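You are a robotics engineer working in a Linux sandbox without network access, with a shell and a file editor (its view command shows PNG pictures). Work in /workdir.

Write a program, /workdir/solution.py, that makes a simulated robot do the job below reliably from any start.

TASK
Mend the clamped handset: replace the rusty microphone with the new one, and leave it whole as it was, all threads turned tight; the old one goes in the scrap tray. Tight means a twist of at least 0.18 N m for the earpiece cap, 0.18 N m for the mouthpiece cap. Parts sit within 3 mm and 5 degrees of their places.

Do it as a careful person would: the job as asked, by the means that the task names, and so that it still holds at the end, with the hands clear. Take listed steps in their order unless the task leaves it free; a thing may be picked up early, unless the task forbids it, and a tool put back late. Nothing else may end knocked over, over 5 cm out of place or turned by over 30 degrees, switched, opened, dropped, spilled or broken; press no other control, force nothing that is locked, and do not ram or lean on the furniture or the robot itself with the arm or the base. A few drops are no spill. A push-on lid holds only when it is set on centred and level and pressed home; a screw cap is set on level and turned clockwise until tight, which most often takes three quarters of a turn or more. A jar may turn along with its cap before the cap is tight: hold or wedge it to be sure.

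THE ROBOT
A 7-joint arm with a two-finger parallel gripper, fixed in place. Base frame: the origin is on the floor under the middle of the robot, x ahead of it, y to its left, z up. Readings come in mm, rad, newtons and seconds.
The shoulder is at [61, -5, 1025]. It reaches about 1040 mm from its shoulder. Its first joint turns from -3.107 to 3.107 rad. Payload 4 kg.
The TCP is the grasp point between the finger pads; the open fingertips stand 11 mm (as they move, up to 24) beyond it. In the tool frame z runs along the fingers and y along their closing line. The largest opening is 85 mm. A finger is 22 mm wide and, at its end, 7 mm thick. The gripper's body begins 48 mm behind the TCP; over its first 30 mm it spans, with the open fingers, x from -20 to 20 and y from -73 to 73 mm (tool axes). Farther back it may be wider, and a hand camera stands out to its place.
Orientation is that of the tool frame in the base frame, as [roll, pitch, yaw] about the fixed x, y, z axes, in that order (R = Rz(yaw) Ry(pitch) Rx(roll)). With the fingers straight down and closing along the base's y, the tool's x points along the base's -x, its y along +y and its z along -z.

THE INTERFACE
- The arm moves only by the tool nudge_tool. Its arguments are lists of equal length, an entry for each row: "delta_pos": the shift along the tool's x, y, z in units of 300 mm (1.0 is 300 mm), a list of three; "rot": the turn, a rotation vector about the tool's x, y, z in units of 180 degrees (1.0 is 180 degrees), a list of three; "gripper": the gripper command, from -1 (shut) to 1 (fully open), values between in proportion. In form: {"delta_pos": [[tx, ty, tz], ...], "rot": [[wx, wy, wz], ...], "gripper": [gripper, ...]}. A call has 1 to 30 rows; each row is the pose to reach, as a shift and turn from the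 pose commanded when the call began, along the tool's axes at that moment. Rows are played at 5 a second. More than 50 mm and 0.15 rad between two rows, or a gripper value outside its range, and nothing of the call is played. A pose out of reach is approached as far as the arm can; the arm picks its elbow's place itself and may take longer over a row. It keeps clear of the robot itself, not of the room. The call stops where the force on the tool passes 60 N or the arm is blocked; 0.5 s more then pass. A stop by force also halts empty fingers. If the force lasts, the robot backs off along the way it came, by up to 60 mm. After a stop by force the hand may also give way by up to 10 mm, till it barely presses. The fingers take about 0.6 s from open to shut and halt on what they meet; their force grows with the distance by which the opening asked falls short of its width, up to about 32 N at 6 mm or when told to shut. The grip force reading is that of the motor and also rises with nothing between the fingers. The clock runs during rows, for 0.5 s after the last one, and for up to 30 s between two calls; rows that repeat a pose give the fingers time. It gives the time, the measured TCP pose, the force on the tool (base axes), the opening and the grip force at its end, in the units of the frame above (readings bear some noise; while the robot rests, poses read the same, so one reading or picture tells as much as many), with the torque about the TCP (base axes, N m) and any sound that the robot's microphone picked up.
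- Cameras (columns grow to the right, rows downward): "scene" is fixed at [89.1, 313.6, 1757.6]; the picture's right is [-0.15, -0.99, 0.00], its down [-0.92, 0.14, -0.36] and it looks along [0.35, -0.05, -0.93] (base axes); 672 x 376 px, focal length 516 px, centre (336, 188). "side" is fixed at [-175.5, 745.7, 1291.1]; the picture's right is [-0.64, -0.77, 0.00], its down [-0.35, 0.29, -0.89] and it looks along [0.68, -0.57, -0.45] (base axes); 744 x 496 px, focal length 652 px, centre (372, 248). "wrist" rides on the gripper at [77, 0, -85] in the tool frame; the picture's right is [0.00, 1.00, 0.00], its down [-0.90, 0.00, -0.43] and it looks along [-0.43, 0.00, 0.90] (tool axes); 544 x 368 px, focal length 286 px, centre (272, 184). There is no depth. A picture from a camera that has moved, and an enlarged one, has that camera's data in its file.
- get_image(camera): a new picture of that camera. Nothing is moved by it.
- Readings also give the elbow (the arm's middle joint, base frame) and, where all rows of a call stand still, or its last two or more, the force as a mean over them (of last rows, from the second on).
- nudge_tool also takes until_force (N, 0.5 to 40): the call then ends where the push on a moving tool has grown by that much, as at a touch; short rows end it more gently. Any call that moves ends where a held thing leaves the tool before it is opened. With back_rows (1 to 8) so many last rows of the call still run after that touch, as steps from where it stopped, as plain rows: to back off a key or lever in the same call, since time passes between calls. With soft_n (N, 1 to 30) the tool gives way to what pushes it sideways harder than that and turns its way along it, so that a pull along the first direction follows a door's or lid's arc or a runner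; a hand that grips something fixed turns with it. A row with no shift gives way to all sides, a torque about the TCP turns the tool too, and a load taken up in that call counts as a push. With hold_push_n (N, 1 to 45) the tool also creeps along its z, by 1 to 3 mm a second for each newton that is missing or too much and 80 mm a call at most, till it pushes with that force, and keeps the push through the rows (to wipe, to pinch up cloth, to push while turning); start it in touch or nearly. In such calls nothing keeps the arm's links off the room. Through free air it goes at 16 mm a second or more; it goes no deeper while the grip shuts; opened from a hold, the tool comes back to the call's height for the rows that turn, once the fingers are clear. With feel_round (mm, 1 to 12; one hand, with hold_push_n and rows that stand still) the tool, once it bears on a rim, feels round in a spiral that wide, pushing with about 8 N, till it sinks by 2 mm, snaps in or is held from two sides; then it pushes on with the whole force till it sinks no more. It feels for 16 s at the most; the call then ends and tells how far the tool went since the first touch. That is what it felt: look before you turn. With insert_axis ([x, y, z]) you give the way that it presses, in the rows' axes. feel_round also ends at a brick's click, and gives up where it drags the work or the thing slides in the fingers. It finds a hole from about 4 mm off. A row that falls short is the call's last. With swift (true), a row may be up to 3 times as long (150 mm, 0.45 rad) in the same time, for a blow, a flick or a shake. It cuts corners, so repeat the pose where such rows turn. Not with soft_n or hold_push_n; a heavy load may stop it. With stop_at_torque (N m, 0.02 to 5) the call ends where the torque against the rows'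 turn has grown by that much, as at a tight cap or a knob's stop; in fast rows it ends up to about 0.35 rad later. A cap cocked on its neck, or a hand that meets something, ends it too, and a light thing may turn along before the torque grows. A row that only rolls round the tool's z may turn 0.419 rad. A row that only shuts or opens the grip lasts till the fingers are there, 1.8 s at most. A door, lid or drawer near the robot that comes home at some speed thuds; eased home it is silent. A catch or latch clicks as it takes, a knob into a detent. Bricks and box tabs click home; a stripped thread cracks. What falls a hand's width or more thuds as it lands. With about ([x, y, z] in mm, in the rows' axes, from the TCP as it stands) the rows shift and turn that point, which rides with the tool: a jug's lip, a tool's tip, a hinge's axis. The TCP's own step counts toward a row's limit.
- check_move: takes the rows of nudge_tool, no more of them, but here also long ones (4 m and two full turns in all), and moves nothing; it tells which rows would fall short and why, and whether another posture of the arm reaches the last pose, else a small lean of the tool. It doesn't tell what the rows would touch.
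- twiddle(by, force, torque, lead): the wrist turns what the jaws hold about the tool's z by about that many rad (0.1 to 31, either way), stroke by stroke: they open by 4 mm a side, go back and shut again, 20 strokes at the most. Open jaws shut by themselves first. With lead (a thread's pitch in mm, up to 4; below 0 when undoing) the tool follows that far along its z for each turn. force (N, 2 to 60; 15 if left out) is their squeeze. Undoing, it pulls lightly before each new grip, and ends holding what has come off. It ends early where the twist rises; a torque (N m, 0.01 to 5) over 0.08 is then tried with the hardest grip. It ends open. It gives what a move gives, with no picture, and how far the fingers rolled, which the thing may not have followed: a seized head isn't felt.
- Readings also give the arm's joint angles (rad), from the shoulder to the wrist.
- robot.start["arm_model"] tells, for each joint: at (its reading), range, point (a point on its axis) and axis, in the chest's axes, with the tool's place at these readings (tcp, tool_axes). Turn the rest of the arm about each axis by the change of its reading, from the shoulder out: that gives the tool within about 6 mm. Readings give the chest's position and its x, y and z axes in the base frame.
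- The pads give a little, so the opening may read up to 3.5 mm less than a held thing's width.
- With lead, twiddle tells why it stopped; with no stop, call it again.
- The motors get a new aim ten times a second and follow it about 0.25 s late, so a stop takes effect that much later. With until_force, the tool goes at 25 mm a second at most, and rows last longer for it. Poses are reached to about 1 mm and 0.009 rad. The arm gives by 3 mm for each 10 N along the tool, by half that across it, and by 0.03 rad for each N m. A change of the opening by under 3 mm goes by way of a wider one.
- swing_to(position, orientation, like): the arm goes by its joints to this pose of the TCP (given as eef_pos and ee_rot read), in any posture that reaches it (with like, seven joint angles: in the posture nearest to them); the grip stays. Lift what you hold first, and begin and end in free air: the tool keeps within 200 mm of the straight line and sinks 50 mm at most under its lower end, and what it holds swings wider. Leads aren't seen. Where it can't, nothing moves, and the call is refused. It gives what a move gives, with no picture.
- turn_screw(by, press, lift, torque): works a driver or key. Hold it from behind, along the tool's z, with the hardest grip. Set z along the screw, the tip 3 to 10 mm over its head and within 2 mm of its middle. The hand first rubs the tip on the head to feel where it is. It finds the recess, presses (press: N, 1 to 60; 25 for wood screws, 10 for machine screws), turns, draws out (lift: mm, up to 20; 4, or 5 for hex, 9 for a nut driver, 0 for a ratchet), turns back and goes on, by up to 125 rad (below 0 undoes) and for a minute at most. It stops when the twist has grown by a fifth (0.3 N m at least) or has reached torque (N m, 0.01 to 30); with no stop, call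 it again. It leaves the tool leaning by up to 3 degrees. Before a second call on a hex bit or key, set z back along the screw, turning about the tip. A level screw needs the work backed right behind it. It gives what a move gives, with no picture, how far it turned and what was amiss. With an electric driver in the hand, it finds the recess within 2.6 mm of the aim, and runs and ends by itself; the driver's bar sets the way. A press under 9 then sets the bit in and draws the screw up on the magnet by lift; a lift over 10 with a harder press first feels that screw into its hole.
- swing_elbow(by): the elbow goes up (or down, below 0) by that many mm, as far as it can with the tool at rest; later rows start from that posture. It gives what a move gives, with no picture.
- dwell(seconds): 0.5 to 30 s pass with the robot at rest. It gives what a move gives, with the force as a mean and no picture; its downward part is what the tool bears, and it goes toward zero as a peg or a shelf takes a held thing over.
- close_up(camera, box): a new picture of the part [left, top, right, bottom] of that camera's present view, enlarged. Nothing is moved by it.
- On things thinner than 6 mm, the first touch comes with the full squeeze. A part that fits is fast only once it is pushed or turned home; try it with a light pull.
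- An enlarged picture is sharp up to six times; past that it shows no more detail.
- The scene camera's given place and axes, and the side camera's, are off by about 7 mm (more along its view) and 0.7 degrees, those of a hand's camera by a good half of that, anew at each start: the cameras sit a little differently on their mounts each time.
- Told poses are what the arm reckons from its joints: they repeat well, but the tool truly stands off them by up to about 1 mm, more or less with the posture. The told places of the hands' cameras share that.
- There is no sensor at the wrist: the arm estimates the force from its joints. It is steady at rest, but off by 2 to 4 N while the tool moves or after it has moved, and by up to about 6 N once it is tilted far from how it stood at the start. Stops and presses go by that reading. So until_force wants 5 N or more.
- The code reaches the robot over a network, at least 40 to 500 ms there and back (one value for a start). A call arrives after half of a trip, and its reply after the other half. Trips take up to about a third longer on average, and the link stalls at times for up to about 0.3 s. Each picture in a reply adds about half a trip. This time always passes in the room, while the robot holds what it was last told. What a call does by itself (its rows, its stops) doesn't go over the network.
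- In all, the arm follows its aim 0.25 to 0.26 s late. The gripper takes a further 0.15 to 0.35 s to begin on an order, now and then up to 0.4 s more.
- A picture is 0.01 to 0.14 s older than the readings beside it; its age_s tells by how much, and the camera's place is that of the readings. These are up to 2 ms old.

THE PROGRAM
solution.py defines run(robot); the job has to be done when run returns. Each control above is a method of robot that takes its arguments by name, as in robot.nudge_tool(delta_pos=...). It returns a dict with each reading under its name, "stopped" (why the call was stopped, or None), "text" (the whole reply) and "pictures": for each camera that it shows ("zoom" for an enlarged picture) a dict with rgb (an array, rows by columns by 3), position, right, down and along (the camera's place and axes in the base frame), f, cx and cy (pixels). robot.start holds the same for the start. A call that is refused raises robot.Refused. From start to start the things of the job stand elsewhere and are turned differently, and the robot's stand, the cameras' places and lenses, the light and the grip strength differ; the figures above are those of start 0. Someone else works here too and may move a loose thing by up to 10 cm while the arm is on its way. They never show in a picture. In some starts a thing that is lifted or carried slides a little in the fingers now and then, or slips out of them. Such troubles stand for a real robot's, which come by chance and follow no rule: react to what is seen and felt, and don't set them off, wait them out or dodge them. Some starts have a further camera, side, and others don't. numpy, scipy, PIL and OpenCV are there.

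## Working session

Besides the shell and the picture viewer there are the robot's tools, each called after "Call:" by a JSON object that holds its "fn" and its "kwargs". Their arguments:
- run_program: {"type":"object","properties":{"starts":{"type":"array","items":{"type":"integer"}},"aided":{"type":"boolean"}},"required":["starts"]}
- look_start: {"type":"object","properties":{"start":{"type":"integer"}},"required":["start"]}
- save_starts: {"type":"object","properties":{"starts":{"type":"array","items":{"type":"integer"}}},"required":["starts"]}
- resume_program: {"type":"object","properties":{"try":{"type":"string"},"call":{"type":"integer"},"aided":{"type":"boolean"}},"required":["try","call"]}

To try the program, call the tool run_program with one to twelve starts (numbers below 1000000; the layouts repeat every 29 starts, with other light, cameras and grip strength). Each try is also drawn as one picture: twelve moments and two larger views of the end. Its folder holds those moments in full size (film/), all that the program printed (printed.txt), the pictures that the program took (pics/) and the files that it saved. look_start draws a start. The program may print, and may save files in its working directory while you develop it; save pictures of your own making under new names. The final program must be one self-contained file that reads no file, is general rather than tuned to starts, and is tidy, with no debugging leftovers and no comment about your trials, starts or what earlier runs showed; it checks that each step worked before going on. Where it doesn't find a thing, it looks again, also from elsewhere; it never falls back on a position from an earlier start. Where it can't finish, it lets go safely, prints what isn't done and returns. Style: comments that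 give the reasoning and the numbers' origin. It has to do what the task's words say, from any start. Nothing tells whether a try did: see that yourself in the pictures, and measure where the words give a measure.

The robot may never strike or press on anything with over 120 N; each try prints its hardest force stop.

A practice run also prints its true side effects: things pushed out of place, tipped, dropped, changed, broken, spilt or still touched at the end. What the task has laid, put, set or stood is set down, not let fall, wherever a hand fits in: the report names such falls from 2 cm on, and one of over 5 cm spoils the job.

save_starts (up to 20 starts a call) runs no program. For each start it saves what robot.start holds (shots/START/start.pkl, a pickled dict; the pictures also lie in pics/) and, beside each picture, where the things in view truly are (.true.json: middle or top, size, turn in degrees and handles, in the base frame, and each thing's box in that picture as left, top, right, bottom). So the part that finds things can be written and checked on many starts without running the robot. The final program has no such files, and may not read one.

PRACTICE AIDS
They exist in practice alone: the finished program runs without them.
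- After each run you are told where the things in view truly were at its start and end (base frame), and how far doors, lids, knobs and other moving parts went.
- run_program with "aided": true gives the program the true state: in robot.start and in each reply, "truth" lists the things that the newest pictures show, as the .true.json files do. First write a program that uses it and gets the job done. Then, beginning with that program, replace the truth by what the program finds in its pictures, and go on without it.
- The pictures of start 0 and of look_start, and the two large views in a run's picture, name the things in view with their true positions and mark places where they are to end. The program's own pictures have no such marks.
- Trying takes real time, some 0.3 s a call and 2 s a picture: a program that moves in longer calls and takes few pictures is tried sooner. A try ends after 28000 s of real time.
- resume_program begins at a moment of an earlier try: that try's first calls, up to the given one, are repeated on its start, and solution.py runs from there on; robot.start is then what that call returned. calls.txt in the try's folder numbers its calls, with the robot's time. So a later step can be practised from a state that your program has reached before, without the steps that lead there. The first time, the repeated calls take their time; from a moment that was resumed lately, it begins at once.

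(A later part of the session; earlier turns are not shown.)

```bash
cd /workdir && wc -l src/*.py && cat tools/build.sh && cat src/a_head.py src/b_vision.py
```

```text
   81 src/a_head.py
  347 src/b_vision.py
  246 src/c_hand.py
  615 src/d_job.py
   67 src/z_dev.py
   24 src/z_drop.py
   30 src/z_fall.py
 1410 total
#!/bin/bash
cd /workdir
cat src/a_head.py src/b_vision.py src/c_hand.py src/d_job.py > solution.py
[ "$1" = final ] || cat src/z_dev.py $2 >> solution.py
python3 -c "import ast;ast.parse(open('solution.py').read())"
"""Replace the rusty microphone of the clamped telephone handset.

The hand unscrews the mouthpiece cap and parks it on the table, sets the rusty
microphone down in the scrap tray, seats the new one holes up (as the leaflet
shows), screws the cap back on and tries both caps for tightness.

Both caps and the new microphone carry rings of sound holes. Fitting those rings
in an enlarged picture tells which part it is and gives its pose, on the table
or in the fingers, to a few tenths of a millimetre. Loose things are looked at
again right before they are used, since they may have been moved or have slid.

Lengths are in mm, angles in rad, forces in N, all in the base frame.
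"""
from collections import namedtuple

import cv2
import numpy as np
from scipy.optimize import least_squares
from scipy.spatial import KDTree
from scipy.spatial.transform import Rotation

UP = np.array([0.0, 0.0, 1.0])


def hole_rings(*radii):
    """A middle hole and rings of 6, 12, 18 holes round it, in the part's top face."""
    holes = [(0.0, 0.0, 0.0)]
    for ring, radius in enumerate(radii, 1):
        angles = np.arange(6 * ring) * np.pi / (3 * ring)
        holes += [(radius * np.cos(a), radius * np.sin(a), 0.0) for a in angles]
    return np.array(holes)


# Sizes as measured on the parts. `grip` is how far below the top face the fingertips go:
# they stay 5 mm above a cap's seam. A seated microphone stands 11 mm out of the neck, so the
# old one is taken 2 mm above the neck, and the new one is let go as the fingertips reach it.
Part = namedtuple("Part", "name diameter height grip holes hole_radius")
MOUTH_CAP = Part("mouthpiece cap", 52.0, 27.2, 22.0, hole_rings(6.1, 12.23, 16.15), 0.95)
EAR_CAP = Part("earpiece cap", 52.0, 24.2, 19.0, hole_rings(5.05), 1.0)
NEW_MIC = Part("new microphone", 36.0, 18.0, 11.0, hole_rings(5.43, 10.85), 1.15)
OLD_MIC = Part("rusty microphone", 36.0, 18.0, 9.0, None, None)

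# The handset and its surroundings, likewise measured.
CAP_SPACING = 150.0          # between the axes of the two caps
CAP_TOP_OVER_TABLE = 77.2    # top of the tight mouthpiece cap
MIC_TOP_UNDER_CAP = 6.2      # top of a seated microphone, below that
THREAD_PITCH = 3.0
THREAD_LENGTH = 6.0          # two turns: a cap that is only set on stands so much higher
TRAY_FLOOR = 4.0             # over the table
TRAY_RIM = 30.0
TRAY_SIZE = (120.0, 100.0)
BENCH_HEIGHT = 740.0         # a usual table, only to aim the first look; it is then measured

TRIES = 5


class Trouble(Exception):
    """A step cannot be finished; the text says why."""


def flat(vector):
    """The horizontal part of a point or vector."""
    return np.array([vector[0], vector[1], 0.0])


def heading(angle):
    return np.array([np.cos(angle), np.sin(angle), 0.0])


def bearing(vector):
    return np.arctan2(vector[1], vector[0])


def wrap(angle, period=2 * np.pi):
    return (angle + period / 2) % period - period / 2


def lean(normal):
    """The angle between a unit vector and straight up."""
    return np.arccos(np.clip(normal[2], -1.0, 1.0))


# ---------------------------------------------------------------------------- pictures

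class View:
    """A picture with its pinhole camera."""

    def __init__(self, rgb, origin, axes, f, centre):
        self.rgb, self.origin, self.axes, self.f, self.centre = rgb, origin, axes, f, centre
        self.clear = np.ones(rgb.shape[:2], np.uint8)  # 0 where the robot's own hand is

    @classmethod
    def of(cls, picture):
        axes = np.column_stack([picture[key] for key in ("right", "down", "along")])
        return cls(picture["rgb"], np.array(picture["position"], float),
                   Rotation.from_matrix(axes).as_matrix(), picture["f"],
                   np.array([picture["cx"], picture["cy"]], float))

    def remounted(self, error):
        """The view with its camera shifted by error[:3] and turned by error[3:] (own axes)."""
        return View(self.rgb, self.origin + self.axes @ error[:3],
                    self.axes @ Rotation.from_rotvec(error[3:]).as_matrix(), self.f, self.centre)

    def depth(self, points):
        return (points - self.origin) @ self.axes[:, 2]

    def pixel(self, points):
        local = (points - self.origin) @ self.axes
        return self.centre + self.f * local[..., :2] / np.maximum(local[..., 2:], 1e-3)

    def on_plane(self, pixels, z):
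        """Where the pixels' rays meet the level plane at height z."""
        slopes = (np.asarray(pixels) - self.centre) / self.f
        rays = slopes @ self.axes[:, :2].T + self.axes[:, 2]
        return self.origin + rays * (z - self.origin[2]) / rays[..., 2:]


class Plan:
    """A view redrawn as seen from straight above; true to scale at the middle's height.

    Colour is kept as logarithms of ratios, which do not change with the amount of light.
    """

    STEP = 2.0  # mm per cell

    def __init__(self, view, middle, reach):
        offsets = np.arange(-reach, reach + 1, self.STEP)
        x, y = np.meshgrid(offsets, offsets)
        self.points = np.dstack([x, y, np.zeros_like(x)]) + middle
        # Pixel centres lie at halves; a light blur takes out the grain.
        pixels = (view.pixel(self.points) - 0.5).clip(-9, 9999).astype(np.float32)
        self.seen = cv2.remap(view.clear, pixels, None, cv2.INTER_NEAREST) > 0
        logs = np.log(cv2.GaussianBlur(view.rgb.astype(np.float32), (0, 0), 0.8) + 4.0)
        bright, tint = logs.mean(2), logs[..., :2] - logs[..., 1:]
        # Table, leaflet and arm are grey: the brighter, paler pixels tell the camera's cast.
        pale = (bright >= np.median(bright)) & (np.abs(tint).max(2) < 0.25)
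        tint -= np.median(tint[pale], axis=0) if pale.any() else 0.0
        layers = cv2.remap(np.dstack([bright, tint]), pixels, None, cv2.INTER_LINEAR,
                           borderMode=cv2.BORDER_REPLICATE)
        self.bright, self.red, self.yellow = cv2.split(layers)

    def distance_to(self, point):
        return np.linalg.norm((self.points - point)[..., :2], axis=2)

    def at(self, layer, points):
        """The layer's values at points; zero outside the plan."""
        cells = np.rint((points - self.points[0, 0])[..., :2] / self.STEP).astype(int)
        inside = ((cells >= 0) & (cells < len(layer))).all(-1)
        cells = cells.clip(0, len(layer) - 1)
        return layer[cells[..., 1], cells[..., 0]] * inside

    @classmethod
    def disc(cls, radius):
        return cv2.getStructuringElement(cv2.MORPH_ELLIPSE, (2 * int(radius / cls.STEP) + 1,) * 2)

    def disc_mean(self, layer, radius):
        disc = self.disc(radius)
        return cv2.filter2D(layer.astype(np.float32), -1, disc / disc.sum())

    def peaks(self, score, least, apart, count):
        """Up to `count` best places with a score over `least`, `apart` mm from one another."""
        score = np.where(self.seen, score, -np.inf)
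        found = []
        while len(found) < count and score.max() > least:
            found.append(self.points[np.unravel_index(score.argmax(), score.shape)])
            score[self.distance_to(found[-1]) < apart] = -np.inf
        return found

    # Measured colours, as (red, yellow): table (0, 0), handset (0.08, 0.34), board (0.21, 0.35),
    # rust (0.5, 0.2 to 0.5), tray (0.65 to 1.1, 0.05). The limits lie between them.
    def handset_colour(self):
        return self.seen & (self.yellow > 0.2) & (self.red < 0.145)

    def tray_colour(self):
        return self.seen & (self.red > 0.5) & (self.yellow < 0.25 * self.red)

    def rust_colour(self):
        return self.seen & (self.red > 0.26) & (self.yellow > 0.3 * self.red)

    def grey(self, radius=2):
        return self.seen & (self.disc_mean(np.hypot(self.red, self.yellow), radius) < 0.12)

    def bare_table(self):
        """Cells that are grey, about as bright as the table, and have no edge in them."""
        grey = self.grey()
        if not grey.any():
            return grey
        # A thing's outline changes the brightness by 5 % or more a mm, a shadow's by up to 3 %.
        slope = np.hypot(*np.gradient(self.bright, self.STEP))
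        shade = self.bright - np.median(self.bright[grey])
        return grey & (slope < 0.04) & (shade > -0.6) & (shade < 0.45)

    def room(self, free):
        """For each cell, the distance to the nearest cell that is not free."""
        return cv2.distanceTransform(np.pad(free, 1).astype(np.uint8), cv2.DIST_L2,
                                     5)[1:-1, 1:-1] * self.STEP

    def fit_tray(self):
        """The tray's middle, the bearing of its long side and the share of it seen in red."""
        evidence = np.where(self.tray_colour(), 1.0, -1.0 * self.seen).astype(np.float32)
        offsets = np.arange(-40, 41) * self.STEP  # covers half the tray's diagonal
        grid = np.dstack(np.meshgrid(offsets, offsets))
        best = None, 0.0, 0.0
        for angle in np.arange(0, np.pi, np.radians(5)):
            shape = ((np.abs(grid @ heading(angle)[:2]) < TRAY_SIZE[0] / 2)
                     & (np.abs(grid @ heading(angle + np.pi / 2)[:2]) < TRAY_SIZE[1] / 2))
            score = cv2.filter2D(evidence, -1, (shape / shape.sum()).astype(np.float32),
                                 borderType=cv2.BORDER_CONSTANT)
            if score.max() > best[2]:
                best = self.points[np.unravel_index(score.argmax(), score.shape)], angle, score.max()
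        return best

    def cap_candidates(self):
        """Places where a disc nearly as wide as a cap has the handset's colour."""
        return self.peaks(self.disc_mean(self.handset_colour(), 24), 0.55, 45, 8)

    def rust_candidates(self):
        """Rust-coloured discs of a microphone's size: a whole one scores 0.68, a band 0.35.

        Glare can turn the rusty top white; in the tray it then still shows as a gap in the red.
        """
        enclosed = cv2.morphologyEx(self.tray_colour().astype(np.uint8), cv2.MORPH_CLOSE,
                                    self.disc(26), borderValue=0)
        rust = self.rust_colour() | (self.seen & (enclosed > 0) & (self.red < 0.3))
        return self.peaks(self.disc_mean(rust, 18) - self.disc_mean(rust, 32), 0.42, 40, 5)

    def mic_candidates(self):
        """Colourless discs of a microphone's size that are brighter than most of their rim."""
        spots = self.disc_mean(self.bright, 4)
        around = [np.roll(spots, np.rint(25 / self.STEP * heading(a)[:2]).astype(int), (1, 0))
                  for a in np.arange(12) * np.pi / 6]
        score = self.disc_mean(self.bright, 15) - np.sort(around, axis=0)[-3]
        return self.peaks(np.where(self.grey(15), score, -1.0), 0.02, 30, 8)


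class Sighting(namedtuple("Pose", "top normal spin holes pixels", defaults=(UP, 0.0, (), ()))):
    """A part's pose: the middle of its top, the normal of the face with the holes, the turn
    of their pattern (known modulo 60 degrees), and the holes that were seen (index, pixel).
    """

    @property
    def fallen(self):
        return self.normal[2] < 0.5

    @property
    def on_side(self):
        return abs(self.normal[2]) < 0.5


def find_dots(rgb, radius):
    """Pixel positions of spots of about this radius that stand out from their ground.

    Holes are mostly dark, but they shine where they mirror a lamp, so any contrast counts.
    """
    soft = cv2.GaussianBlur(rgb, (0, 0), max(0.5, radius / 4))
    ground = cv2.medianBlur(soft, int(5 * radius + 2) | 1).astype(np.float32)
    contrast = np.sqrt(((soft - ground) ** 2).mean(2)) / (ground.mean(2) + 5)
    smooth = cv2.GaussianBlur(contrast, (0, 0), 0.6 * radius)
    around = cv2.getStructuringElement(cv2.MORPH_ELLIPSE, (int(2.4 * radius + 1) | 1,) * 2)
    tops = (smooth == cv2.dilate(smooth, around)) & (smooth > 0.055)  # grain gives 0.01 to 0.03
    half = int(1.2 * radius + 1)
    rows, columns = np.mgrid[-half:half + 1, -half:half + 1]
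    window = np.hypot(rows, columns) <= half + 0.5
    dots = []
    for row, column in np.argwhere(tops[half:-half, half:-half]) + half:
        patch = contrast[row + rows, column + columns]
        weight = (patch - 0.6 * smooth[row, column]).clip(0) * window + 1e-9
        dots.append([column + 0.5 + np.average(columns, weights=weight),
                     row + 0.5 + np.average(rows, weights=weight)])
    return np.reshape(dots, (-1, 2))


def match_holes(dots, holes):
    """The best match of a hole pattern among dots (both in mm): hole and dot indices.

    Each fitting pair of dots is tried as two opposite holes of the inner ring, so missing
    and stray dots do no harm. The best trials are then stretched, as a lean would show.
    """
    slack = 1.2  # under a third of the holes' spacing
    tree, across = KDTree(dots), 2 * holes[1, 0]
    ends = (dots @ [1, 1j])[tree.query_pairs(1.35 * across, output_type="ndarray")]
    ends = ends[np.abs(ends[:, 0] - ends[:, 1]) > 0.65 * across]
    trials = (ends[:, :1] + ends[:, 1:]) / 2 + np.diff(ends) / across * (holes @ [1, 1j, 0])
    trials = np.stack([trials.real, trials.imag], axis=-1)
    votes = (slack - tree.query(trials)[0]).clip(0).sum(1)
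    model = holes + UP  # (x, y, 1), for an affine map
    best, best_vote = (np.array([], int),) * 2, 0.0
    for trial in trials[np.argsort(-votes)[:12]]:
        for _ in range(4):
            gaps, partners = tree.query(trial)
            found = np.flatnonzero(gaps < slack)
            mapping = np.linalg.lstsq(model[found], dots[partners[found]], rcond=None)[0]
            trial = model @ mapping
        vote = (slack - gaps[found]).sum()
        if vote > best_vote and np.linalg.det(mapping[:2]) > 0.4:  # not mirrored or collapsed
            best, best_vote = (found, partners[found]), vote
    return best


def place_holes(holes, top, spin, tilt_x=0.0, tilt_y=0.0):
    turn = Rotation.from_rotvec([tilt_x, tilt_y, 0.0]) * Rotation.from_rotvec(spin * UP)
    return holes @ turn.as_matrix().T + top


def read_holes(view, part, guess):
    """Find the part's hole pattern near `guess`; a Sighting, or None.

    The pattern's size gives the height and its shape the lean. The earpiece's seven holes
    are too close together to show a lean, so that cap is taken to be level.
    """
    mm_per_pixel = view.depth(guess) / view.f
    pixels = find_dots(view.rgb, part.hole_radius / mm_per_pixel)
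    dots = view.on_plane(pixels, guess[2])[:, :2]
    holes, partners = match_holes(dots, part.holes)
    enough = max(6, 0.7 * len(part.holes))  # a finger or glare may hide some
    if len(holes) < enough:
        return None

    def misfit(x):
        placed = place_holes(part.holes[holes], x[:3], *x[3:])
        return ((view.pixel(placed) - pixels[partners]) * mm_per_pixel).ravel()

    # Start level, and at the distance that the pattern's size tells: a flat pattern has a
    # second, steeply tilted pose that looks much the same and must not be strayed into.
    turn, middle = np.polyfit(part.holes[holes] @ [1, 1j, 0], dots[partners] @ [1, 1j], 1)
    top = view.origin + ([middle.real, middle.imag, guess[2]] - view.origin) / abs(turn)
    fit = least_squares(misfit, [*top, np.angle(turn)] + ([] if part is EAR_CAP else [0.0, 0.0]),
                        loss="soft_l1", f_scale=0.1, x_scale="jac")
    top, angles = fit.x[:3], fit.x[3:]
    true = np.linalg.norm(fit.fun.reshape(-1, 2), axis=1) < 0.4  # holes fit to about 0.1 mm

    # The smaller patterns look like the mouthpiece's inner rings: no further ring may follow.
    further = MOUTH_CAP.holes[len(part.holes):] * part.holes[1, 0] / MOUTH_CAP.holes[1, 0]
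    gaps = KDTree(pixels).query(view.pixel(place_holes(further, top, *angles)))[0] * mm_per_pixel
    # The rusty microphone has the new one's holes, but is 1.5 times as red as green.
    (left, upper), (right, lower) = pixels[partners].min(0), pixels[partners].max(0)
    red, green, _ = view.rgb[int(upper):int(lower) + 1, int(left):int(right) + 1].mean((0, 1))
    if true.sum() < enough or (gaps < 0.5).sum() > 4 or (part is NEW_MIC and red > 1.2 * green):
        return None
    return Sighting(top, place_holes(UP, 0.0, *angles), angles[0], holes[true],
                    pixels[partners[true]])


def outline(part, axis, toward):
    """Points on the visible edges of a part, from its middle, and the edges' directions.

    `toward` points to the camera.
    """
    across = np.cross(axis, toward) / np.linalg.norm(np.cross(axis, toward))
    angles = (np.arange(20)[:, None] + 0.5) * np.pi / 10
    spokes = np.cos(angles) * across + np.sin(angles) * np.cross(across, axis)
    near_face = np.copysign(1.0, axis @ toward) * axis
    # The whole near rim, the front half of the far one, and the side's two contours.
    spokes = np.concatenate([spokes, spokes[:10], [across] * 4, [-across] * 4])
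    levels = np.array([1.0] * 20 + [-1.0] * 10 + [-0.75, -0.25, 0.25, 0.75] * 2)[:, None]
    return (spokes * part.diameter / 2 + levels * near_face * part.height / 2,
            np.where(np.abs(levels) == 1, np.cross(axis, spokes), axis))


def outline_shares(view, part, places, axes):
    """For each place and axis, the share of a part's outline that lies on the picture's edges."""
    rows, columns = np.gradient(np.log(cv2.GaussianBlur(view.rgb + 4.0, (0, 0), 1.0)), axis=(0, 1))
    # Squared as a complex number, a slope keeps its direction but loses its sign. Slopes
    # under 5 % a pixel are grain or shadow; steeper ones all count alike.
    edges = ((columns + 1j * rows) ** 2).sum(2)
    edges = np.pad(edges / (np.abs(edges) + 0.05 ** 2) * view.clear, 1)
    shares = np.zeros((len(places), len(axes)))
    for patch in np.unique(places // 30, axis=0):  # in a patch, the outline is much the same
        near = (places // 30 == patch).all(1)
        for index, axis in enumerate(axes):
            middles = places[near] + (part.height if axis[2] else part.diameter) / 2 * UP
            points, along = outline(part, axis, view.origin - middles[0])
            tangents = (view.pixel(middles[0] + points + along)
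                        - view.pixel(middles[0] + points)) @ [1, 1j]
            weights, senses = np.abs(tangents) / np.abs(tangents).sum(), tangents / tangents.conj()
            pixels = (view.pixel(middles[:, None] + points) + 1).astype(int)
            found = -(edges[pixels[..., 1].clip(0, len(edges) - 1),
                            pixels[..., 0].clip(0, edges.shape[1] - 1)] / senses).real
            share = found @ weights
            # Straight edges, such as the table's, match in one direction only: discount that.
            shares[near, index] = share - np.abs((found - share[:, None]) * senses @ weights)
    return shares


def fit_outline(views, part, middle, reach, possible):
    """Find a part that lies holes down or on its side; a Sighting, or None.

    Shadows and other things' edges can pass for it in one view, but not in all. Its `top`
    is given as if it lay flat there. `possible` tells at which points it can lie.
    """
    plans = [Plan(view, middle + part.height / 2 * UP, reach) for view in views]
    points, counts = plans[0].points, sum(plan.seen for plan in plans)
    votes = sum(plan.disc_mean(plan.handset_colour() if part is MOUTH_CAP else
                               plan.grey() & ~plan.bare_table(), 18) > 0.25 for plan in plans)
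    likely = (votes >= np.maximum(2, 0.4 * counts)) & possible(points)
    axes = [-UP] + [heading(angle) for angle in np.radians(range(0, 180, 10))]
    total = np.zeros((*likely.shape, len(axes)))
    for view in views:
        shares = np.zeros_like(total)
        shares[likely] = outline_shares(view, part, points[likely] - part.height / 2 * UP, axes)
        # A view is true to about 1 % of its distance.
        total += cv2.dilate(shares, Plan.disc(0.011 * (view.origin - middle)[2]))
    total = cv2.blur(total / np.maximum(counts, 3)[..., None], (3, 3))
    if total.max() < 0.3:  # the part gives 0.4 to 0.8, other things up to 0.22
        return None
    row, column, axis = np.unravel_index(total.argmax(), total.shape)
    return Sighting(points[row, column] + part.height / 2 * UP, axes[axis])


def fit_mount(looks):
    """The hand camera's mounting error and the cap's top, from (view, sighting) pairs.

    The cap stands still, so the error is what makes it appear in one place in all views.
    """
    first = looks[0][1]

    def misfit(x):
        gaps = [x[:3] / 4.0 * 0.3, x[3:6] / 0.007 * 0.3]  # weak pull: 4 mm, 0.4 degrees as told
        for view, seen in looks:
            view = view.remounted(x[:6])
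            spin = x[9] + np.pi / 3 * np.rint((seen.spin - first.spin) / (np.pi / 3))
            placed = place_holes(MOUTH_CAP.holes[seen.holes], x[6:9], spin)
            gaps.append((view.pixel(placed) - seen.pixels).ravel() * view.depth(x[6:9]) / view.f)
        return np.concatenate(gaps)

    fit = least_squares(misfit, [0, 0, 0, 0, 0, 0, *first.top, first.spin], x_scale="jac")
    return fit.x[:6], fit.x[6:9], np.sqrt(np.mean(fit.fun[6:] ** 2))
```

```bash
cd /workdir && cat src/c_hand.py
```

```text
# ---------------------------------------------------------------------------- the hand

class Slipped(Trouble):
    """The held part has left the fingers."""


def upright(yaw):
    """Fingers straight down, the hand camera on the side that `yaw` points to."""
    return Rotation.from_euler("xyz", [np.pi, 0.0, yaw])


def tilted(yaw, tilt):
    """Likewise, but with the fingers swung toward the camera's side by `tilt`."""
    return upright(yaw) * Rotation.from_rotvec([0.0, tilt, 0.0])


# A quarter turn apart, and uneven so that both the camera and the wrist clear the table.
TURNING_TILTS = np.radians([-35.0, 55.0])


def fingertip_reach(opening):
    """How far the fingertips stand beyond the TCP: they swing forward as they close."""
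    return np.interp(opening, [0, 36, 52, 85], [24, 23, 21, 11])


class Hand:
    """Moves in base-frame terms. nudge_tool works from the last commanded pose, kept here."""

    ROW_SHIFT, ROW_TURN, ROWS = 40.0, 0.14, 30  # within nudge_tool's limits
    TOUCH = 6.0  # the force reading drifts by up to 4 N in motion
    TWIST = 2.85  # the last joint's range is 3.05 either way

    def __init__(self, robot):
        self.robot = robot
        self.load = self.load_width = None
        self.adopt(robot.start)
        self.opening = self.width
        model = robot.start["arm_model"]
        base, shoulder, _, elbow, _, wrist, _ = np.array(model["point"])
        self.shoulder = robot.start["chest position"] + flat(base) + shoulder[2] * UP
        self.hand_length = np.linalg.norm(model["tcp"] - wrist)
        # 9 mm short of the stretched arm, which leaves room for small corrections.
        self.arm_length = np.linalg.norm(elbow - shoulder) + np.linalg.norm(wrist - elbow) - 9.0

    def adopt(self, reply):
        """Take the measured pose as the commanded one, after moves that the robot chose."""
        self.reply = reply
        self.aim, self.aim_turn = self.tcp, self.turn

    @property
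    def tcp(self):
        return np.array(self.reply["eef_pos"], float)

    @property
    def turn(self):
        return Rotation.from_euler("xyz", self.reply["ee_rot"])

    @property
    def yaw(self):
        return bearing(self.aim_turn.apply([1.0, 0.0, 0.0]))

    @property
    def width(self):
        return self.reply["gripper_width"]

    def spans(self, width):
        return abs(self.width - width) < 4.0  # the pads give by up to 3.5 mm

    def follow(self, poses, **options):
        """Play (position, orientation) rows; True if the robot ended them early."""
        for first in range(0, len(poses), self.ROWS):
            rows = poses[first:first + self.ROWS]
            back = self.aim_turn.inv()
            self.reply = self.robot.nudge_tool(
                delta_pos=[(back.apply(p - self.aim) / 300.0).tolist() for p, _ in rows],
                rot=[((back * turn).as_rotvec() / np.pi).tolist() for _, turn in rows],
                gripper=[float(np.clip(self.opening / 42.5 - 1, -1, 1))] * len(rows), **options)
            self.aim, self.aim_turn = rows[-1]
            ended = bool(self.reply["stopped"]) or "out of reach" in self.reply["text"]
            if ended:
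                self.adopt(self.reply)
            if self.load and not self.spans(self.load_width):
                part, self.load = self.load, None
                raise Slipped(f"the {part.name} slipped out of the fingers")
            if ended:
                return True
        return False

    def line(self, position, turn=None, step=ROW_SHIFT, start=None):
        """Rows along a straight line, turning the short way."""
        origin, origin_turn = start or (self.aim, self.aim_turn)
        spin = np.zeros(3) if turn is None else (turn * origin_turn.inv()).as_rotvec()
        count = int(max(np.linalg.norm(position - origin) / step,
                        np.linalg.norm(spin) / self.ROW_TURN)) + 1
        return [(origin + (position - origin) * share,
                 Rotation.from_rotvec(spin * share) * origin_turn)
                for share in np.arange(1, count + 1) / count]

    def through_air(self, poses):
        """Play rows that should meet nothing; the last is repeated so that the arm is still."""
        if self.follow(poses + poses[-1:]):
            raise Trouble("the arm was stopped on its way: "
                          + (self.reply["stopped"] or "out of reach"))

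    def move(self, position, turn=None, step=ROW_SHIFT):
        self.through_air(self.line(position, turn, step))

    def settle(self, position, turn=None, step=ROW_SHIFT):
        """Move, then trim away most of the 1 mm by which the arm may miss."""
        self.move(position, turn, step)
        for _ in range(3):
            miss = position - self.tcp
            if np.linalg.norm(miss[:2]) < 0.5 and abs(miss[2]) < 0.6:
                break
            self.move(self.aim + 0.7 * miss)

    def stance(self, position, yaw):
        """Upright, or leaning outward as little as it takes to reach a far place."""
        outward = heading(bearing(position - self.shoulder))
        for tilt in np.arange(0.0, 0.6, 0.01):
            wrist = position + self.hand_length * (np.cos(tilt) * UP - np.sin(tilt) * outward)
            if np.linalg.norm(wrist - self.shoulder) < self.arm_length:
                break
        return Rotation.from_rotvec(tilt * np.cross(outward, UP)) * upright(yaw)

    @property
    def twist(self):
        """How far the camera is turned from pointing away from the robot.

        The last joint is then at its middle, and its reading tells the side near half a turn.
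        """
        joint = self.reply["joint angles"][6]
        return joint + wrap(self.yaw - bearing(self.aim) - joint)

    def easy_yaw(self, position):
        """The yaw at a place that needs the least turning of the wrist."""
        return bearing(position) + np.clip(self.twist, -self.TWIST, self.TWIST)

    def roll_to(self, position, yaw):
        """The turn about the vertical that ends at `yaw` without passing the last joint's end."""
        return (wrap(yaw - bearing(position)) - self.twist
                + wrap(bearing(position) - bearing(self.aim)))

    def effort(self, position, yaw):
        """The size of that turn; endless if the last joint might not get there."""
        reachable = abs(wrap(yaw - bearing(position))) < self.TWIST + 0.01
        return abs(self.roll_to(position, yaw)) if reachable else np.inf

    def nearer_yaw(self, position, yaw):
        """This yaw or its opposite, whichever is the easier to turn to."""
        return min(yaw, yaw + np.pi, key=lambda option: self.effort(position, option))

    def travel(self, position, yaw, clear):
        """Go to a place: up to height `clear`, across while turning, then down."""
        roll, start_yaw = self.roll_to(position, yaw), self.yaw
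        lifted = flat(self.aim) + max(clear, self.aim[2]) * UP
        over = flat(position) + max(clear, position[2]) * UP
        poses = self.line(lifted, self.stance(lifted, start_yaw))
        legs = int(abs(roll) / 1.5) + 1  # in legs, since a long turn is not the short way
        for share in np.arange(1, legs + 1) / legs:
            point = lifted + (over - lifted) * share
            poses += self.line(point, self.stance(point, start_yaw + roll * share), start=poses[-1])
        if over[2] > position[2]:
            poses += self.line(position, self.stance(position, yaw), start=poses[-1])
        self.through_air(poses)

    def guarded(self, position, step=2.5):
        """Go down or up until something resists; True if it did. Short rows touch lightly."""
        for _ in range(4):
            before = self.tcp[2]
            if not self.follow(self.line(position, step=step), until_force=self.TOUCH):
                return abs(self.tcp[2] - position[2]) > 2.0  # held back, if only lightly
            if abs(self.tcp[2] - before) < 1.0:
                break  # stopped twice at one height: a real touch, not the reading's drift
        return True

    def open(self, opening):
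        self.load, self.opening = None, min(opening, 85.0)
        self.follow([(self.aim, self.aim_turn)] * 3)

    def grasp(self, part, on_side=False):
        """Shut the fingers; True if they halt at the part's size, else they open again."""
        self.open(0.0)
        if self.spans(part.diameter) or (on_side and self.spans(part.height)):
            self.load, self.load_width = part, self.width
        else:
            self.open(part.diameter + 22)
        return self.load is not None

    def twiddle(self, **arguments):
        """Turn a cap stroke by stroke; returns the robot's reason for ending, if any."""
        self.load = None
        self.adopt(self.robot.twiddle(**arguments))
        self.opening = 0.0 if self.reply["grasp_force"] > 5 else self.width
        return self.reply["stopped"] or ""


class Eyes:
    """The cameras. The hand camera's views are corrected for its mounting error."""

    def __init__(self, robot, hand):
        self.robot, self.hand = robot, hand
        self.mount_error = np.zeros(6)
        self.first = {name: View.of(picture) for name, picture in robot.start["pictures"].items()}
        wrist, back = self.first["wrist"], hand.turn.inv()
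        self.wrist_offset = back.apply(wrist.origin - hand.tcp)
        self.wrist_axes = back.as_matrix() @ wrist.axes

    def look(self, camera):
        view = View.of(self.robot.get_image(camera=camera)["pictures"][camera])
        if camera != "wrist":
            return view
        view = view.remounted(self.mount_error)
        # Blank the fingers and their links (tool axes, from the gripper's given sizes).
        pad = self.hand.width / 2
        outline = [(x, side * y, z) for side in (-1, 1) for x, y, z in
                   [(14, pad + 12, 26), (22, pad + 35, -20), (22, 80, -48), (-60, 80, -20)]]
        if self.hand.load:
            outline += [(pad + 5, side * pad, 42) for side in (-1, 1)]
        pixels = view.pixel(self.hand.turn.apply(outline) + self.hand.tcp).astype(np.int32)
        cv2.fillConvexPoly(view.clear, cv2.convexHull(pixels), 0)
        return view

    def enlarge(self, camera, point, span):
        """An enlarged view of `span` mm round a point, or None if that is out of the picture."""
        whole = self.first[camera]
        if camera == "wrist":
            whole = View(whole.rgb, self.hand.tcp + self.hand.turn.apply(self.wrist_offset),
                         self.hand.turn.as_matrix() @ self.wrist_axes, whole.f, whole.centre)
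        size, middle = np.array(whole.rgb.shape[1::-1]), whole.pixel(point)
        if whole.depth(point) < 30 or (middle < 0).any() or (middle > size).any():
            return None
        # No finer than six times, past which a picture shows nothing more.
        half = np.clip(span / 2 * whole.f / whole.depth(point), size[1] / 12, size[1] / 2)
        middle = middle.clip(half, size - half)
        box = [int(edge) for edge in (*(middle - half), *(middle + half))]
        view = View.of(self.robot.close_up(camera=camera, box=box)["pictures"]["zoom"])
        return view.remounted(self.mount_error) if camera == "wrist" else view

    def read(self, part, guess, camera="wrist", margin=12.0):
        """The part's pose by its holes, if it is within about `margin` mm of the guess."""
        if camera != "wrist":
            margin = max(margin, 30.0)  # the fixed cameras are far off and less well known
        view = self.enlarge(camera, guess, part.diameter + 2 * margin)
        return view and read_holes(view, part, guess)
```

```bash
cd /workdir && sed -n 1,330p src/d_job.py
```

```text
# ---------------------------------------------------------------------------- the bench

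class Bench:
    """Finds out, and keeps up to date, where things are."""

    def __init__(self, hand, eyes):
        self.hand, self.eyes = hand, eyes
        self.table = BENCH_HEIGHT
        self.mouth = self.ear = None  # the tops of the tight caps
        self.tray = self.tray_yaw = None  # the middle of its floor, the bearing of its long side
        self.plan = self.free = None  # a grid round the handset, and where its table is bare
        self.places = {}  # where each part's top was last known to be
        self.fallen = set()  # the parts that were last seen holes down or on their side

    @property
    def seat(self):
        """The top of a seated microphone."""
        return self.mouth - MIC_TOP_UNDER_CAP * UP

    def on_table(self, place, height=0.0):
        return flat(place) + (self.table + height) * UP

    # ---- getting about

    def go(self, place, yaw=None, height=None):
        """Bring the hand over a place, by default at the height for carrying.

        There a held part, which reaches up to 35 mm below the TCP, clears the caps by 15 mm.
        The empty hand makes long turns 50 mm higher, where its camera swings clear of the
        leaflet, which leans back.
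        """
        hand = self.hand
        yaw = hand.easy_yaw(place) if yaw is None else yaw
        carrying = self.table + CAP_TOP_OVER_TABLE + 50.0
        wide = not hand.load and abs(hand.roll_to(place, yaw)) > 0.7
        hand.travel(flat(place) + (height or carrying) * UP, yaw, carrying + 50.0 * wide)

    def side_yaw(self, place):
        """Camera to one side as seen from the robot, whichever side is the shorter turn."""
        return self.hand.nearer_yaw(place, bearing(place) + np.pi / 2)

    def overlook(self, place):
        """Go 340 mm over the table, well above the leaflet, to look down on a place.

        With the camera pointing away from the robot, the fingers hide only what is nearer
        to the robot, and the picture's long side runs along the table.
        """
        self.go(place, bearing(place), self.table + 340.0)

    def lookouts(self, near, cameras=("wrist", "scene", "side")):
        """Views in which to search for something, from the cheapest to the most roundabout."""
        cameras = [camera for camera in cameras if camera in self.eyes.first]
        for camera in cameras:
            yield camera, self.eyes.look(camera)
        for sideways, outward in ((0.0, 0.0), (0.0, -130.0), (0.4, -40.0), (-0.4, -40.0),
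                                  (0.0, 130.0), (0.8, 0.0), (-0.8, 0.0)):
            distance = np.clip(np.linalg.norm(near[:2]) + outward, 330.0, 760.0)
            self.overlook(distance * heading(bearing(near) + sideways))
            for camera in cameras[:2]:  # the arm now hides another part of the scene
                yield camera, self.eyes.look(camera)

    def measure(self, part, guess):
        """Read a part's holes from close by. Glare can hide them, so if need be turn a little."""
        hand = self.hand
        seen = self.eyes.read(part, guess)
        if not seen:
            hand.move(hand.aim, Rotation.from_rotvec(-np.copysign(0.5, hand.twist) * UP)
                      * hand.aim_turn)
            seen = self.eyes.read(part, guess)
        return seen

    # ---- the handset

    def find_mouthpiece(self):
        """The mouthpiece cap is the disc of the handset's colour that has 37 holes."""
        scene = self.eyes.first["scene"]
        middle = scene.on_plane(scene.centre, BENCH_HEIGHT + CAP_TOP_OVER_TABLE)
        for camera, view in self.lookouts(middle):
            for guess in Plan(view, middle, 600).cap_candidates():
                seen = self.eyes.read(MOUTH_CAP, guess, camera, margin=30.0)
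                # The leaflet's drawings of it are smaller, so seem far away, and are aslant.
                if not seen or abs(seen.top[2] - guess[2]) > 80 or lean(seen.normal) > 0.4:
                    continue
                self.go(seen.top, self.side_yaw(seen.top), seen.top[2] + 150.0)
                seen = self.eyes.read(MOUTH_CAP, seen.top, margin=45.0)
                if seen:
                    return seen.top
                break  # the hand has moved, so this view's other guesses are out of date
        raise Trouble("the handset was not found")

    def measure_mouthpiece(self, top):
        """Find the cap exactly, and with it the table's height and the hand camera's error.

        Opposite sides tell the camera's sideways error, two leans its error along the
        fingers, and two distances its error in aim.
        """
        hand, yaw, looks = self.hand, self.side_yaw(top), []
        self.table = top[2] - CAP_TOP_OVER_TABLE
        for side, distance, tilt in ((0, 110, 0.0), (0, 55, 0.3), (0, 55, -0.3), (0, 55, 0.0),
                                     (np.pi, 55, 0.0), (np.pi, 110, 0.0)):
            if abs(wrap(yaw + side - hand.yaw)) > 1.0:
                self.go(top, yaw + side)
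            turn = (hand.stance(top + distance * UP, yaw + side)
                    * Rotation.from_rotvec([0.0, tilt, 0.0]))
            hand.move(top - turn.apply([0.0, 0.0, distance]), turn)
            view = self.eyes.enlarge("wrist", top, 76)
            seen = view and read_holes(view, MOUTH_CAP, top)
            if seen:
                looks.append((view, seen))
        if len(looks) < 5:
            raise Trouble("the mouthpiece cap was not seen well enough")
        error, self.mouth, misfit = fit_mount(looks)
        if misfit > 0.6:  # it is about 0.1 mm
            raise Trouble("the views of the mouthpiece cap do not agree")
        self.eyes.mount_error = error
        self.table = self.mouth[2] - CAP_TOP_OVER_TABLE
        self.places = {MOUTH_CAP.name: self.mouth, OLD_MIC.name: self.seat}

    def find_earpiece(self):
        """It is where the handset's colour fills a disc at the right distance."""
        level = self.mouth - (MOUTH_CAP.height - EAR_CAP.height) * UP
        ring = level + CAP_SPACING * np.array([heading(a) for a in np.radians(range(0, 360, 2))])
        for camera, view in self.lookouts(self.mouth):
            plan = Plan(view, level, 220)
            guess = ring[plan.at(plan.disc_mean(plan.handset_colour(), 28), ring).argmax()]
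            if self.eyes.read(EAR_CAP, guess, camera):
                self.ear = self.places[EAR_CAP.name] = guess
                return
        raise Trouble("the earpiece cap was not found")

    # ---- loose things

    def see_tray(self, view, near, reach):
        """Update the tray's place from a view; returns the share of it that was seen."""
        middle, yaw, share = Plan(view, self.on_table(near, TRAY_RIM), reach).fit_tray()
        if share > 0.2:
            self.tray, self.tray_yaw = self.on_table(middle, TRAY_FLOOR), yaw
        return share

    def find_tray(self):
        for _, view in self.lookouts(self.mouth):
            if self.see_tray(view, self.mouth, 500) > 0.7:
                return
        raise Trouble("the scrap tray was not found")

    def beyond_tray(self, points):
        """How far points lie outside the tray's walls; below zero inside."""
        axes = np.column_stack([heading(self.tray_yaw), heading(self.tray_yaw + np.pi / 2)])
        return (np.abs((points - self.tray) @ axes) - np.array(TRAY_SIZE) / 2).max(-1)

    def find_rust(self, near):
        """The rusty microphone has no clear holes: it is told by its colour, taken to lie flat.

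        Glare can wash the colour out, but not in views from all sides.
        """
        for _, view in self.lookouts(near, ["wrist"]):
            for spot in Plan(view, near - OLD_MIC.height / 2 * UP, 250).rust_candidates():
                pixel = view.pixel(spot)
                if np.linalg.norm((view.on_plane(pixel, self.seat[2]) - self.seat)[:2]) < 12:
                    return Sighting(self.seat)
                height = self.table + OLD_MIC.height + TRAY_FLOOR * (self.beyond_tray(spot) < 0)
                middle = view.on_plane(pixel, height - OLD_MIC.height / 2)
                if self.may_lie(OLD_MIC, middle):  # rugs and furniture can be as brown
                    return Sighting(flat(middle) + height * UP)
        raise Trouble(f"the {OLD_MIC.name} was not found")

    def search(self, part):
        """Search the table round the place where a part was last; its rough pose."""
        near = self.on_table(self.places.get(part.name, self.mouth))
        views = []
        for camera, view in self.lookouts(near):
            plan = Plan(view, near + part.height * UP, 450)
            for guess in plan.mic_candidates() if part is NEW_MIC else plan.cap_candidates():
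                if part is NEW_MIC and np.linalg.norm(guess - self.places[OLD_MIC.name]) < 25:
                    continue  # in glare the rusty one could pass for new
                seen = self.eyes.read(part, guess, camera)
                # It may lie on the handset; a drawing on the leaflet is steeper or seems far.
                if seen and -40 < seen.top[2] - guess[2] < 90 and lean(seen.normal) < 0.6:
                    return seen
            views += [view] * (camera == "wrist")
        # Its holes show from nowhere, so it has fallen over.
        self.fallen.add(part.name)
        seen = fit_outline(views, part, near, 300, lambda points: self.may_lie(part, points))
        if not seen:
            raise Trouble(f"the {part.name} was not found")
        return seen

    def examine(self, part, place):
        """A fallen part's pose, from three views that keep the camera away from the leaflet."""
        views = []
        for twist in np.copysign([0.9, 1.9, Hand.TWIST], self.hand.twist):
            self.go(place, bearing(place) + twist)
            views.append(self.eyes.look("wrist"))
        return fit_outline(views, part, self.on_table(place), 50,
                           lambda points: self.may_lie(part, points))

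    def locate(self, part):
        """Go over a part and measure it from there, searching if it is not where it was."""
        for _ in range(TRIES):
            place = self.places[part.name]
            # The leaflet stands on the far side: keep the camera away from there.
            self.go(place, self.side_yaw(place) if abs(self.hand.twist) < 1.0 else None)
            seen = self.find_rust(place) if part is OLD_MIC else self.measure(part, place)
            if seen:
                self.fallen.discard(part.name)
            elif part.name in self.fallen:
                seen = self.examine(part, place)
            self.places[part.name] = (seen or self.search(part)).top
            if seen and (np.linalg.norm((seen.top - place)[:2]) < 20 or part is OLD_MIC):
                return seen
        raise Trouble(f"the {part.name} could not be measured")

    # ---- free room

    def survey(self):
        """Enter what the hand camera sees into the map of the bare table."""
        self.plan = Plan(self.eyes.look("wrist"), self.on_table(self.mouth), 400)
        self.free = np.where(self.plan.seen, self.plan.bare_table(),
                             False if self.free is None else self.free)

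    def from_parts(self, points, but):
        """The level distance from points to the handset and to the parts, but for one."""
        axis = flat(self.ear - self.mouth) / CAP_SPACING
        along = ((points - self.mouth) @ axis).clip(0, CAP_SPACING)
        middles = [self.mouth + along[..., None] * axis]
        middles += [place for name, place in self.places.items() if name != but.name]
        return np.min([np.linalg.norm((points - middle)[..., :2], axis=-1) for middle in middles],
                      axis=0) - MOUTH_CAP.diameter / 2

    def room_by_layout(self, points, part):
        """The room that the other known things, the tray's walls included, leave for a part."""
        return np.minimum(self.from_parts(points, part), np.abs(self.beyond_tray(points)))

    def may_lie(self, part, points):
        """Whether points are off the other parts, and in the tray, by them or amid bare table."""
        apart = self.from_parts(points, part)
        return (apart > 0) & ((self.beyond_tray(points) < 0) | (apart < 25)
                              | (self.plan.at(self.plan.disc_mean(self.free, 45), points) > 0.25))

    def bare_room(self):
        """The room round each cell of the map. Only patches that reach the handset's board
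        count, as only those are surely this table. Closer than 330 mm the arm would be cramped.
        """
        plan = self.plan
        room = plan.room(self.free)
        patches = cv2.connectedComponents((room > 6).astype(np.uint8))[1]
        by_board = (plan.distance_to((self.mouth + self.ear) / 2) < 75) & (patches > 0)
        return room * np.isin(patches, patches[by_board]) * (plan.distance_to(np.zeros(3)) > 330)

    def parking_spot(self):
        """A bare place for the cap: roomy, near the mouthpiece and rather toward the robot."""
        plan = self.plan
        # The fingers will need room round the new microphone, too.
        room = np.minimum(self.bare_room(), plan.distance_to(self.places[NEW_MIC.name]) - 45)
        outward = (plan.points - self.mouth) @ heading(bearing(self.mouth))
        score = np.minimum(room, 75) - 0.08 * plan.distance_to(self.mouth) - 0.1 * outward.clip(0)
        if room.max() < 42:  # what the opened fingers need
            raise Trouble("there is no room to put the cap down")
        return plan.points[np.unravel_index(np.where(room < 42, -np.inf, score).argmax(),
                                            score.shape)]

    def turning_spot(self, part):
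        """A bare place, and the yaw of a clear lane through it in which the hand can lean low."""
        hand, room = self.hand, self.bare_room()[::4, ::4]
        spots, room = self.plan.points[::4, ::4][room > 42], room[room > 42]
        behind = np.cross(self.ear - self.mouth, UP) / CAP_SPACING  # toward the leaflet
        behind *= np.sign(behind @ self.mouth)
        best = 0.0, None, None
        for yaw in bearing(self.mouth) + np.radians(range(-120, 121, 15)):
            # Over this stretch the leaning hand, 146 mm wide, or its camera is under 80 mm high.
            lane = spots[:, None] + np.arange(-130, 111, 20)[:, None] * heading(yaw)
            clear = np.minimum(self.room_by_layout(lane, part), 70 - (lane - self.mouth) @ behind)
            score = np.minimum(clear.min(1), 85) + 0.3 * np.minimum(room, 70)
            for tilt in TURNING_TILTS:
                wrists = spots - tilted(yaw, tilt).apply([0.0, 0.0, hand.hand_length + 20])
                span = np.linalg.norm(wrists - hand.shoulder, axis=1)
                score *= (span > hand.arm_length / 2) & (span < hand.arm_length - 20)
            if score.max(initial=0.0) > best[0]:
                best = score.max(), spots[score.argmax()], yaw
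        if best[0] < 70:
            raise Trouble(f"there is no room to turn the {part.name} over")
        return best[1:]

    def roomy_yaw(self, part, seen, failed=()):
        """The hand's turn that leaves the fingers most room beside a part on the table."""
        hand, plan, place = self.hand, self.plan, seen.top
        own = plan.distance_to(place) < part.diameter / 2 + 14  # with its side and its shadow
        room = plan.room(self.free | own)
        reach = np.arange(part.diameter / 2 + 12, part.diameter / 2 + 40, 4.0)  # finger's bulk

        def merit(yaw):
            closing = hand.stance(place + 40 * UP, yaw).apply([0.0, 1.0, 0.0])
            fingers = place + np.concatenate([reach, -reach])[:, None] * closing
            return (min(plan.at(room, fingers).min(), 25.0)
                    + min(self.room_by_layout(fingers, part).min(), 25.0)
                    - 8 * max(0.0, np.cos(yaw - bearing(place)))  # camera toward the leaflet
                    - 150 * abs(closing[2])  # a leaning hand must still close level
                    - 2 * hand.effort(place, yaw)
                    - 30 * sum(abs(wrap(yaw - other, np.pi)) < 0.4 for other in failed))

        if seen.on_side:  # by its faces, or straight across them
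            return max(bearing(seen.normal) + np.arange(4) * np.pi / 2, key=merit)
        return max(hand.easy_yaw(place) + np.radians(np.arange(0, 360, 10)), key=merit)


# ---------------------------------------------------------------------------- the job

class Job:
    TIGHT = 0.35  # N m: about twice the 0.18 asked, and half of what the fingers can apply

    def __init__(self, robot):
        self.hand = Hand(robot)
        self.eyes = Eyes(robot, self.hand)
        self.bench = Bench(self.hand, self.eyes)
        self.hold = None  # the held part's top and normal, in the tool's axes

    # ---- picking up and setting down

    def over_neck(self, top):
        return np.linalg.norm((top - self.bench.mouth)[:2]) < 6

    def grip(self, part, seen, yaw):
        """Lower the open fingers round a part and shut them; True if they hold it."""
        hand = self.hand
        reach = fingertip_reach(part.diameter)
        hand.opening = part.diameter + 22
        # From here the fingertips are 10 mm over the part, and all of it is in view.
        self.bench.go(seen.top, yaw,
                      seen.top[2] + seen.on_side * (part.diameter - part.height) + reach + 10)
```

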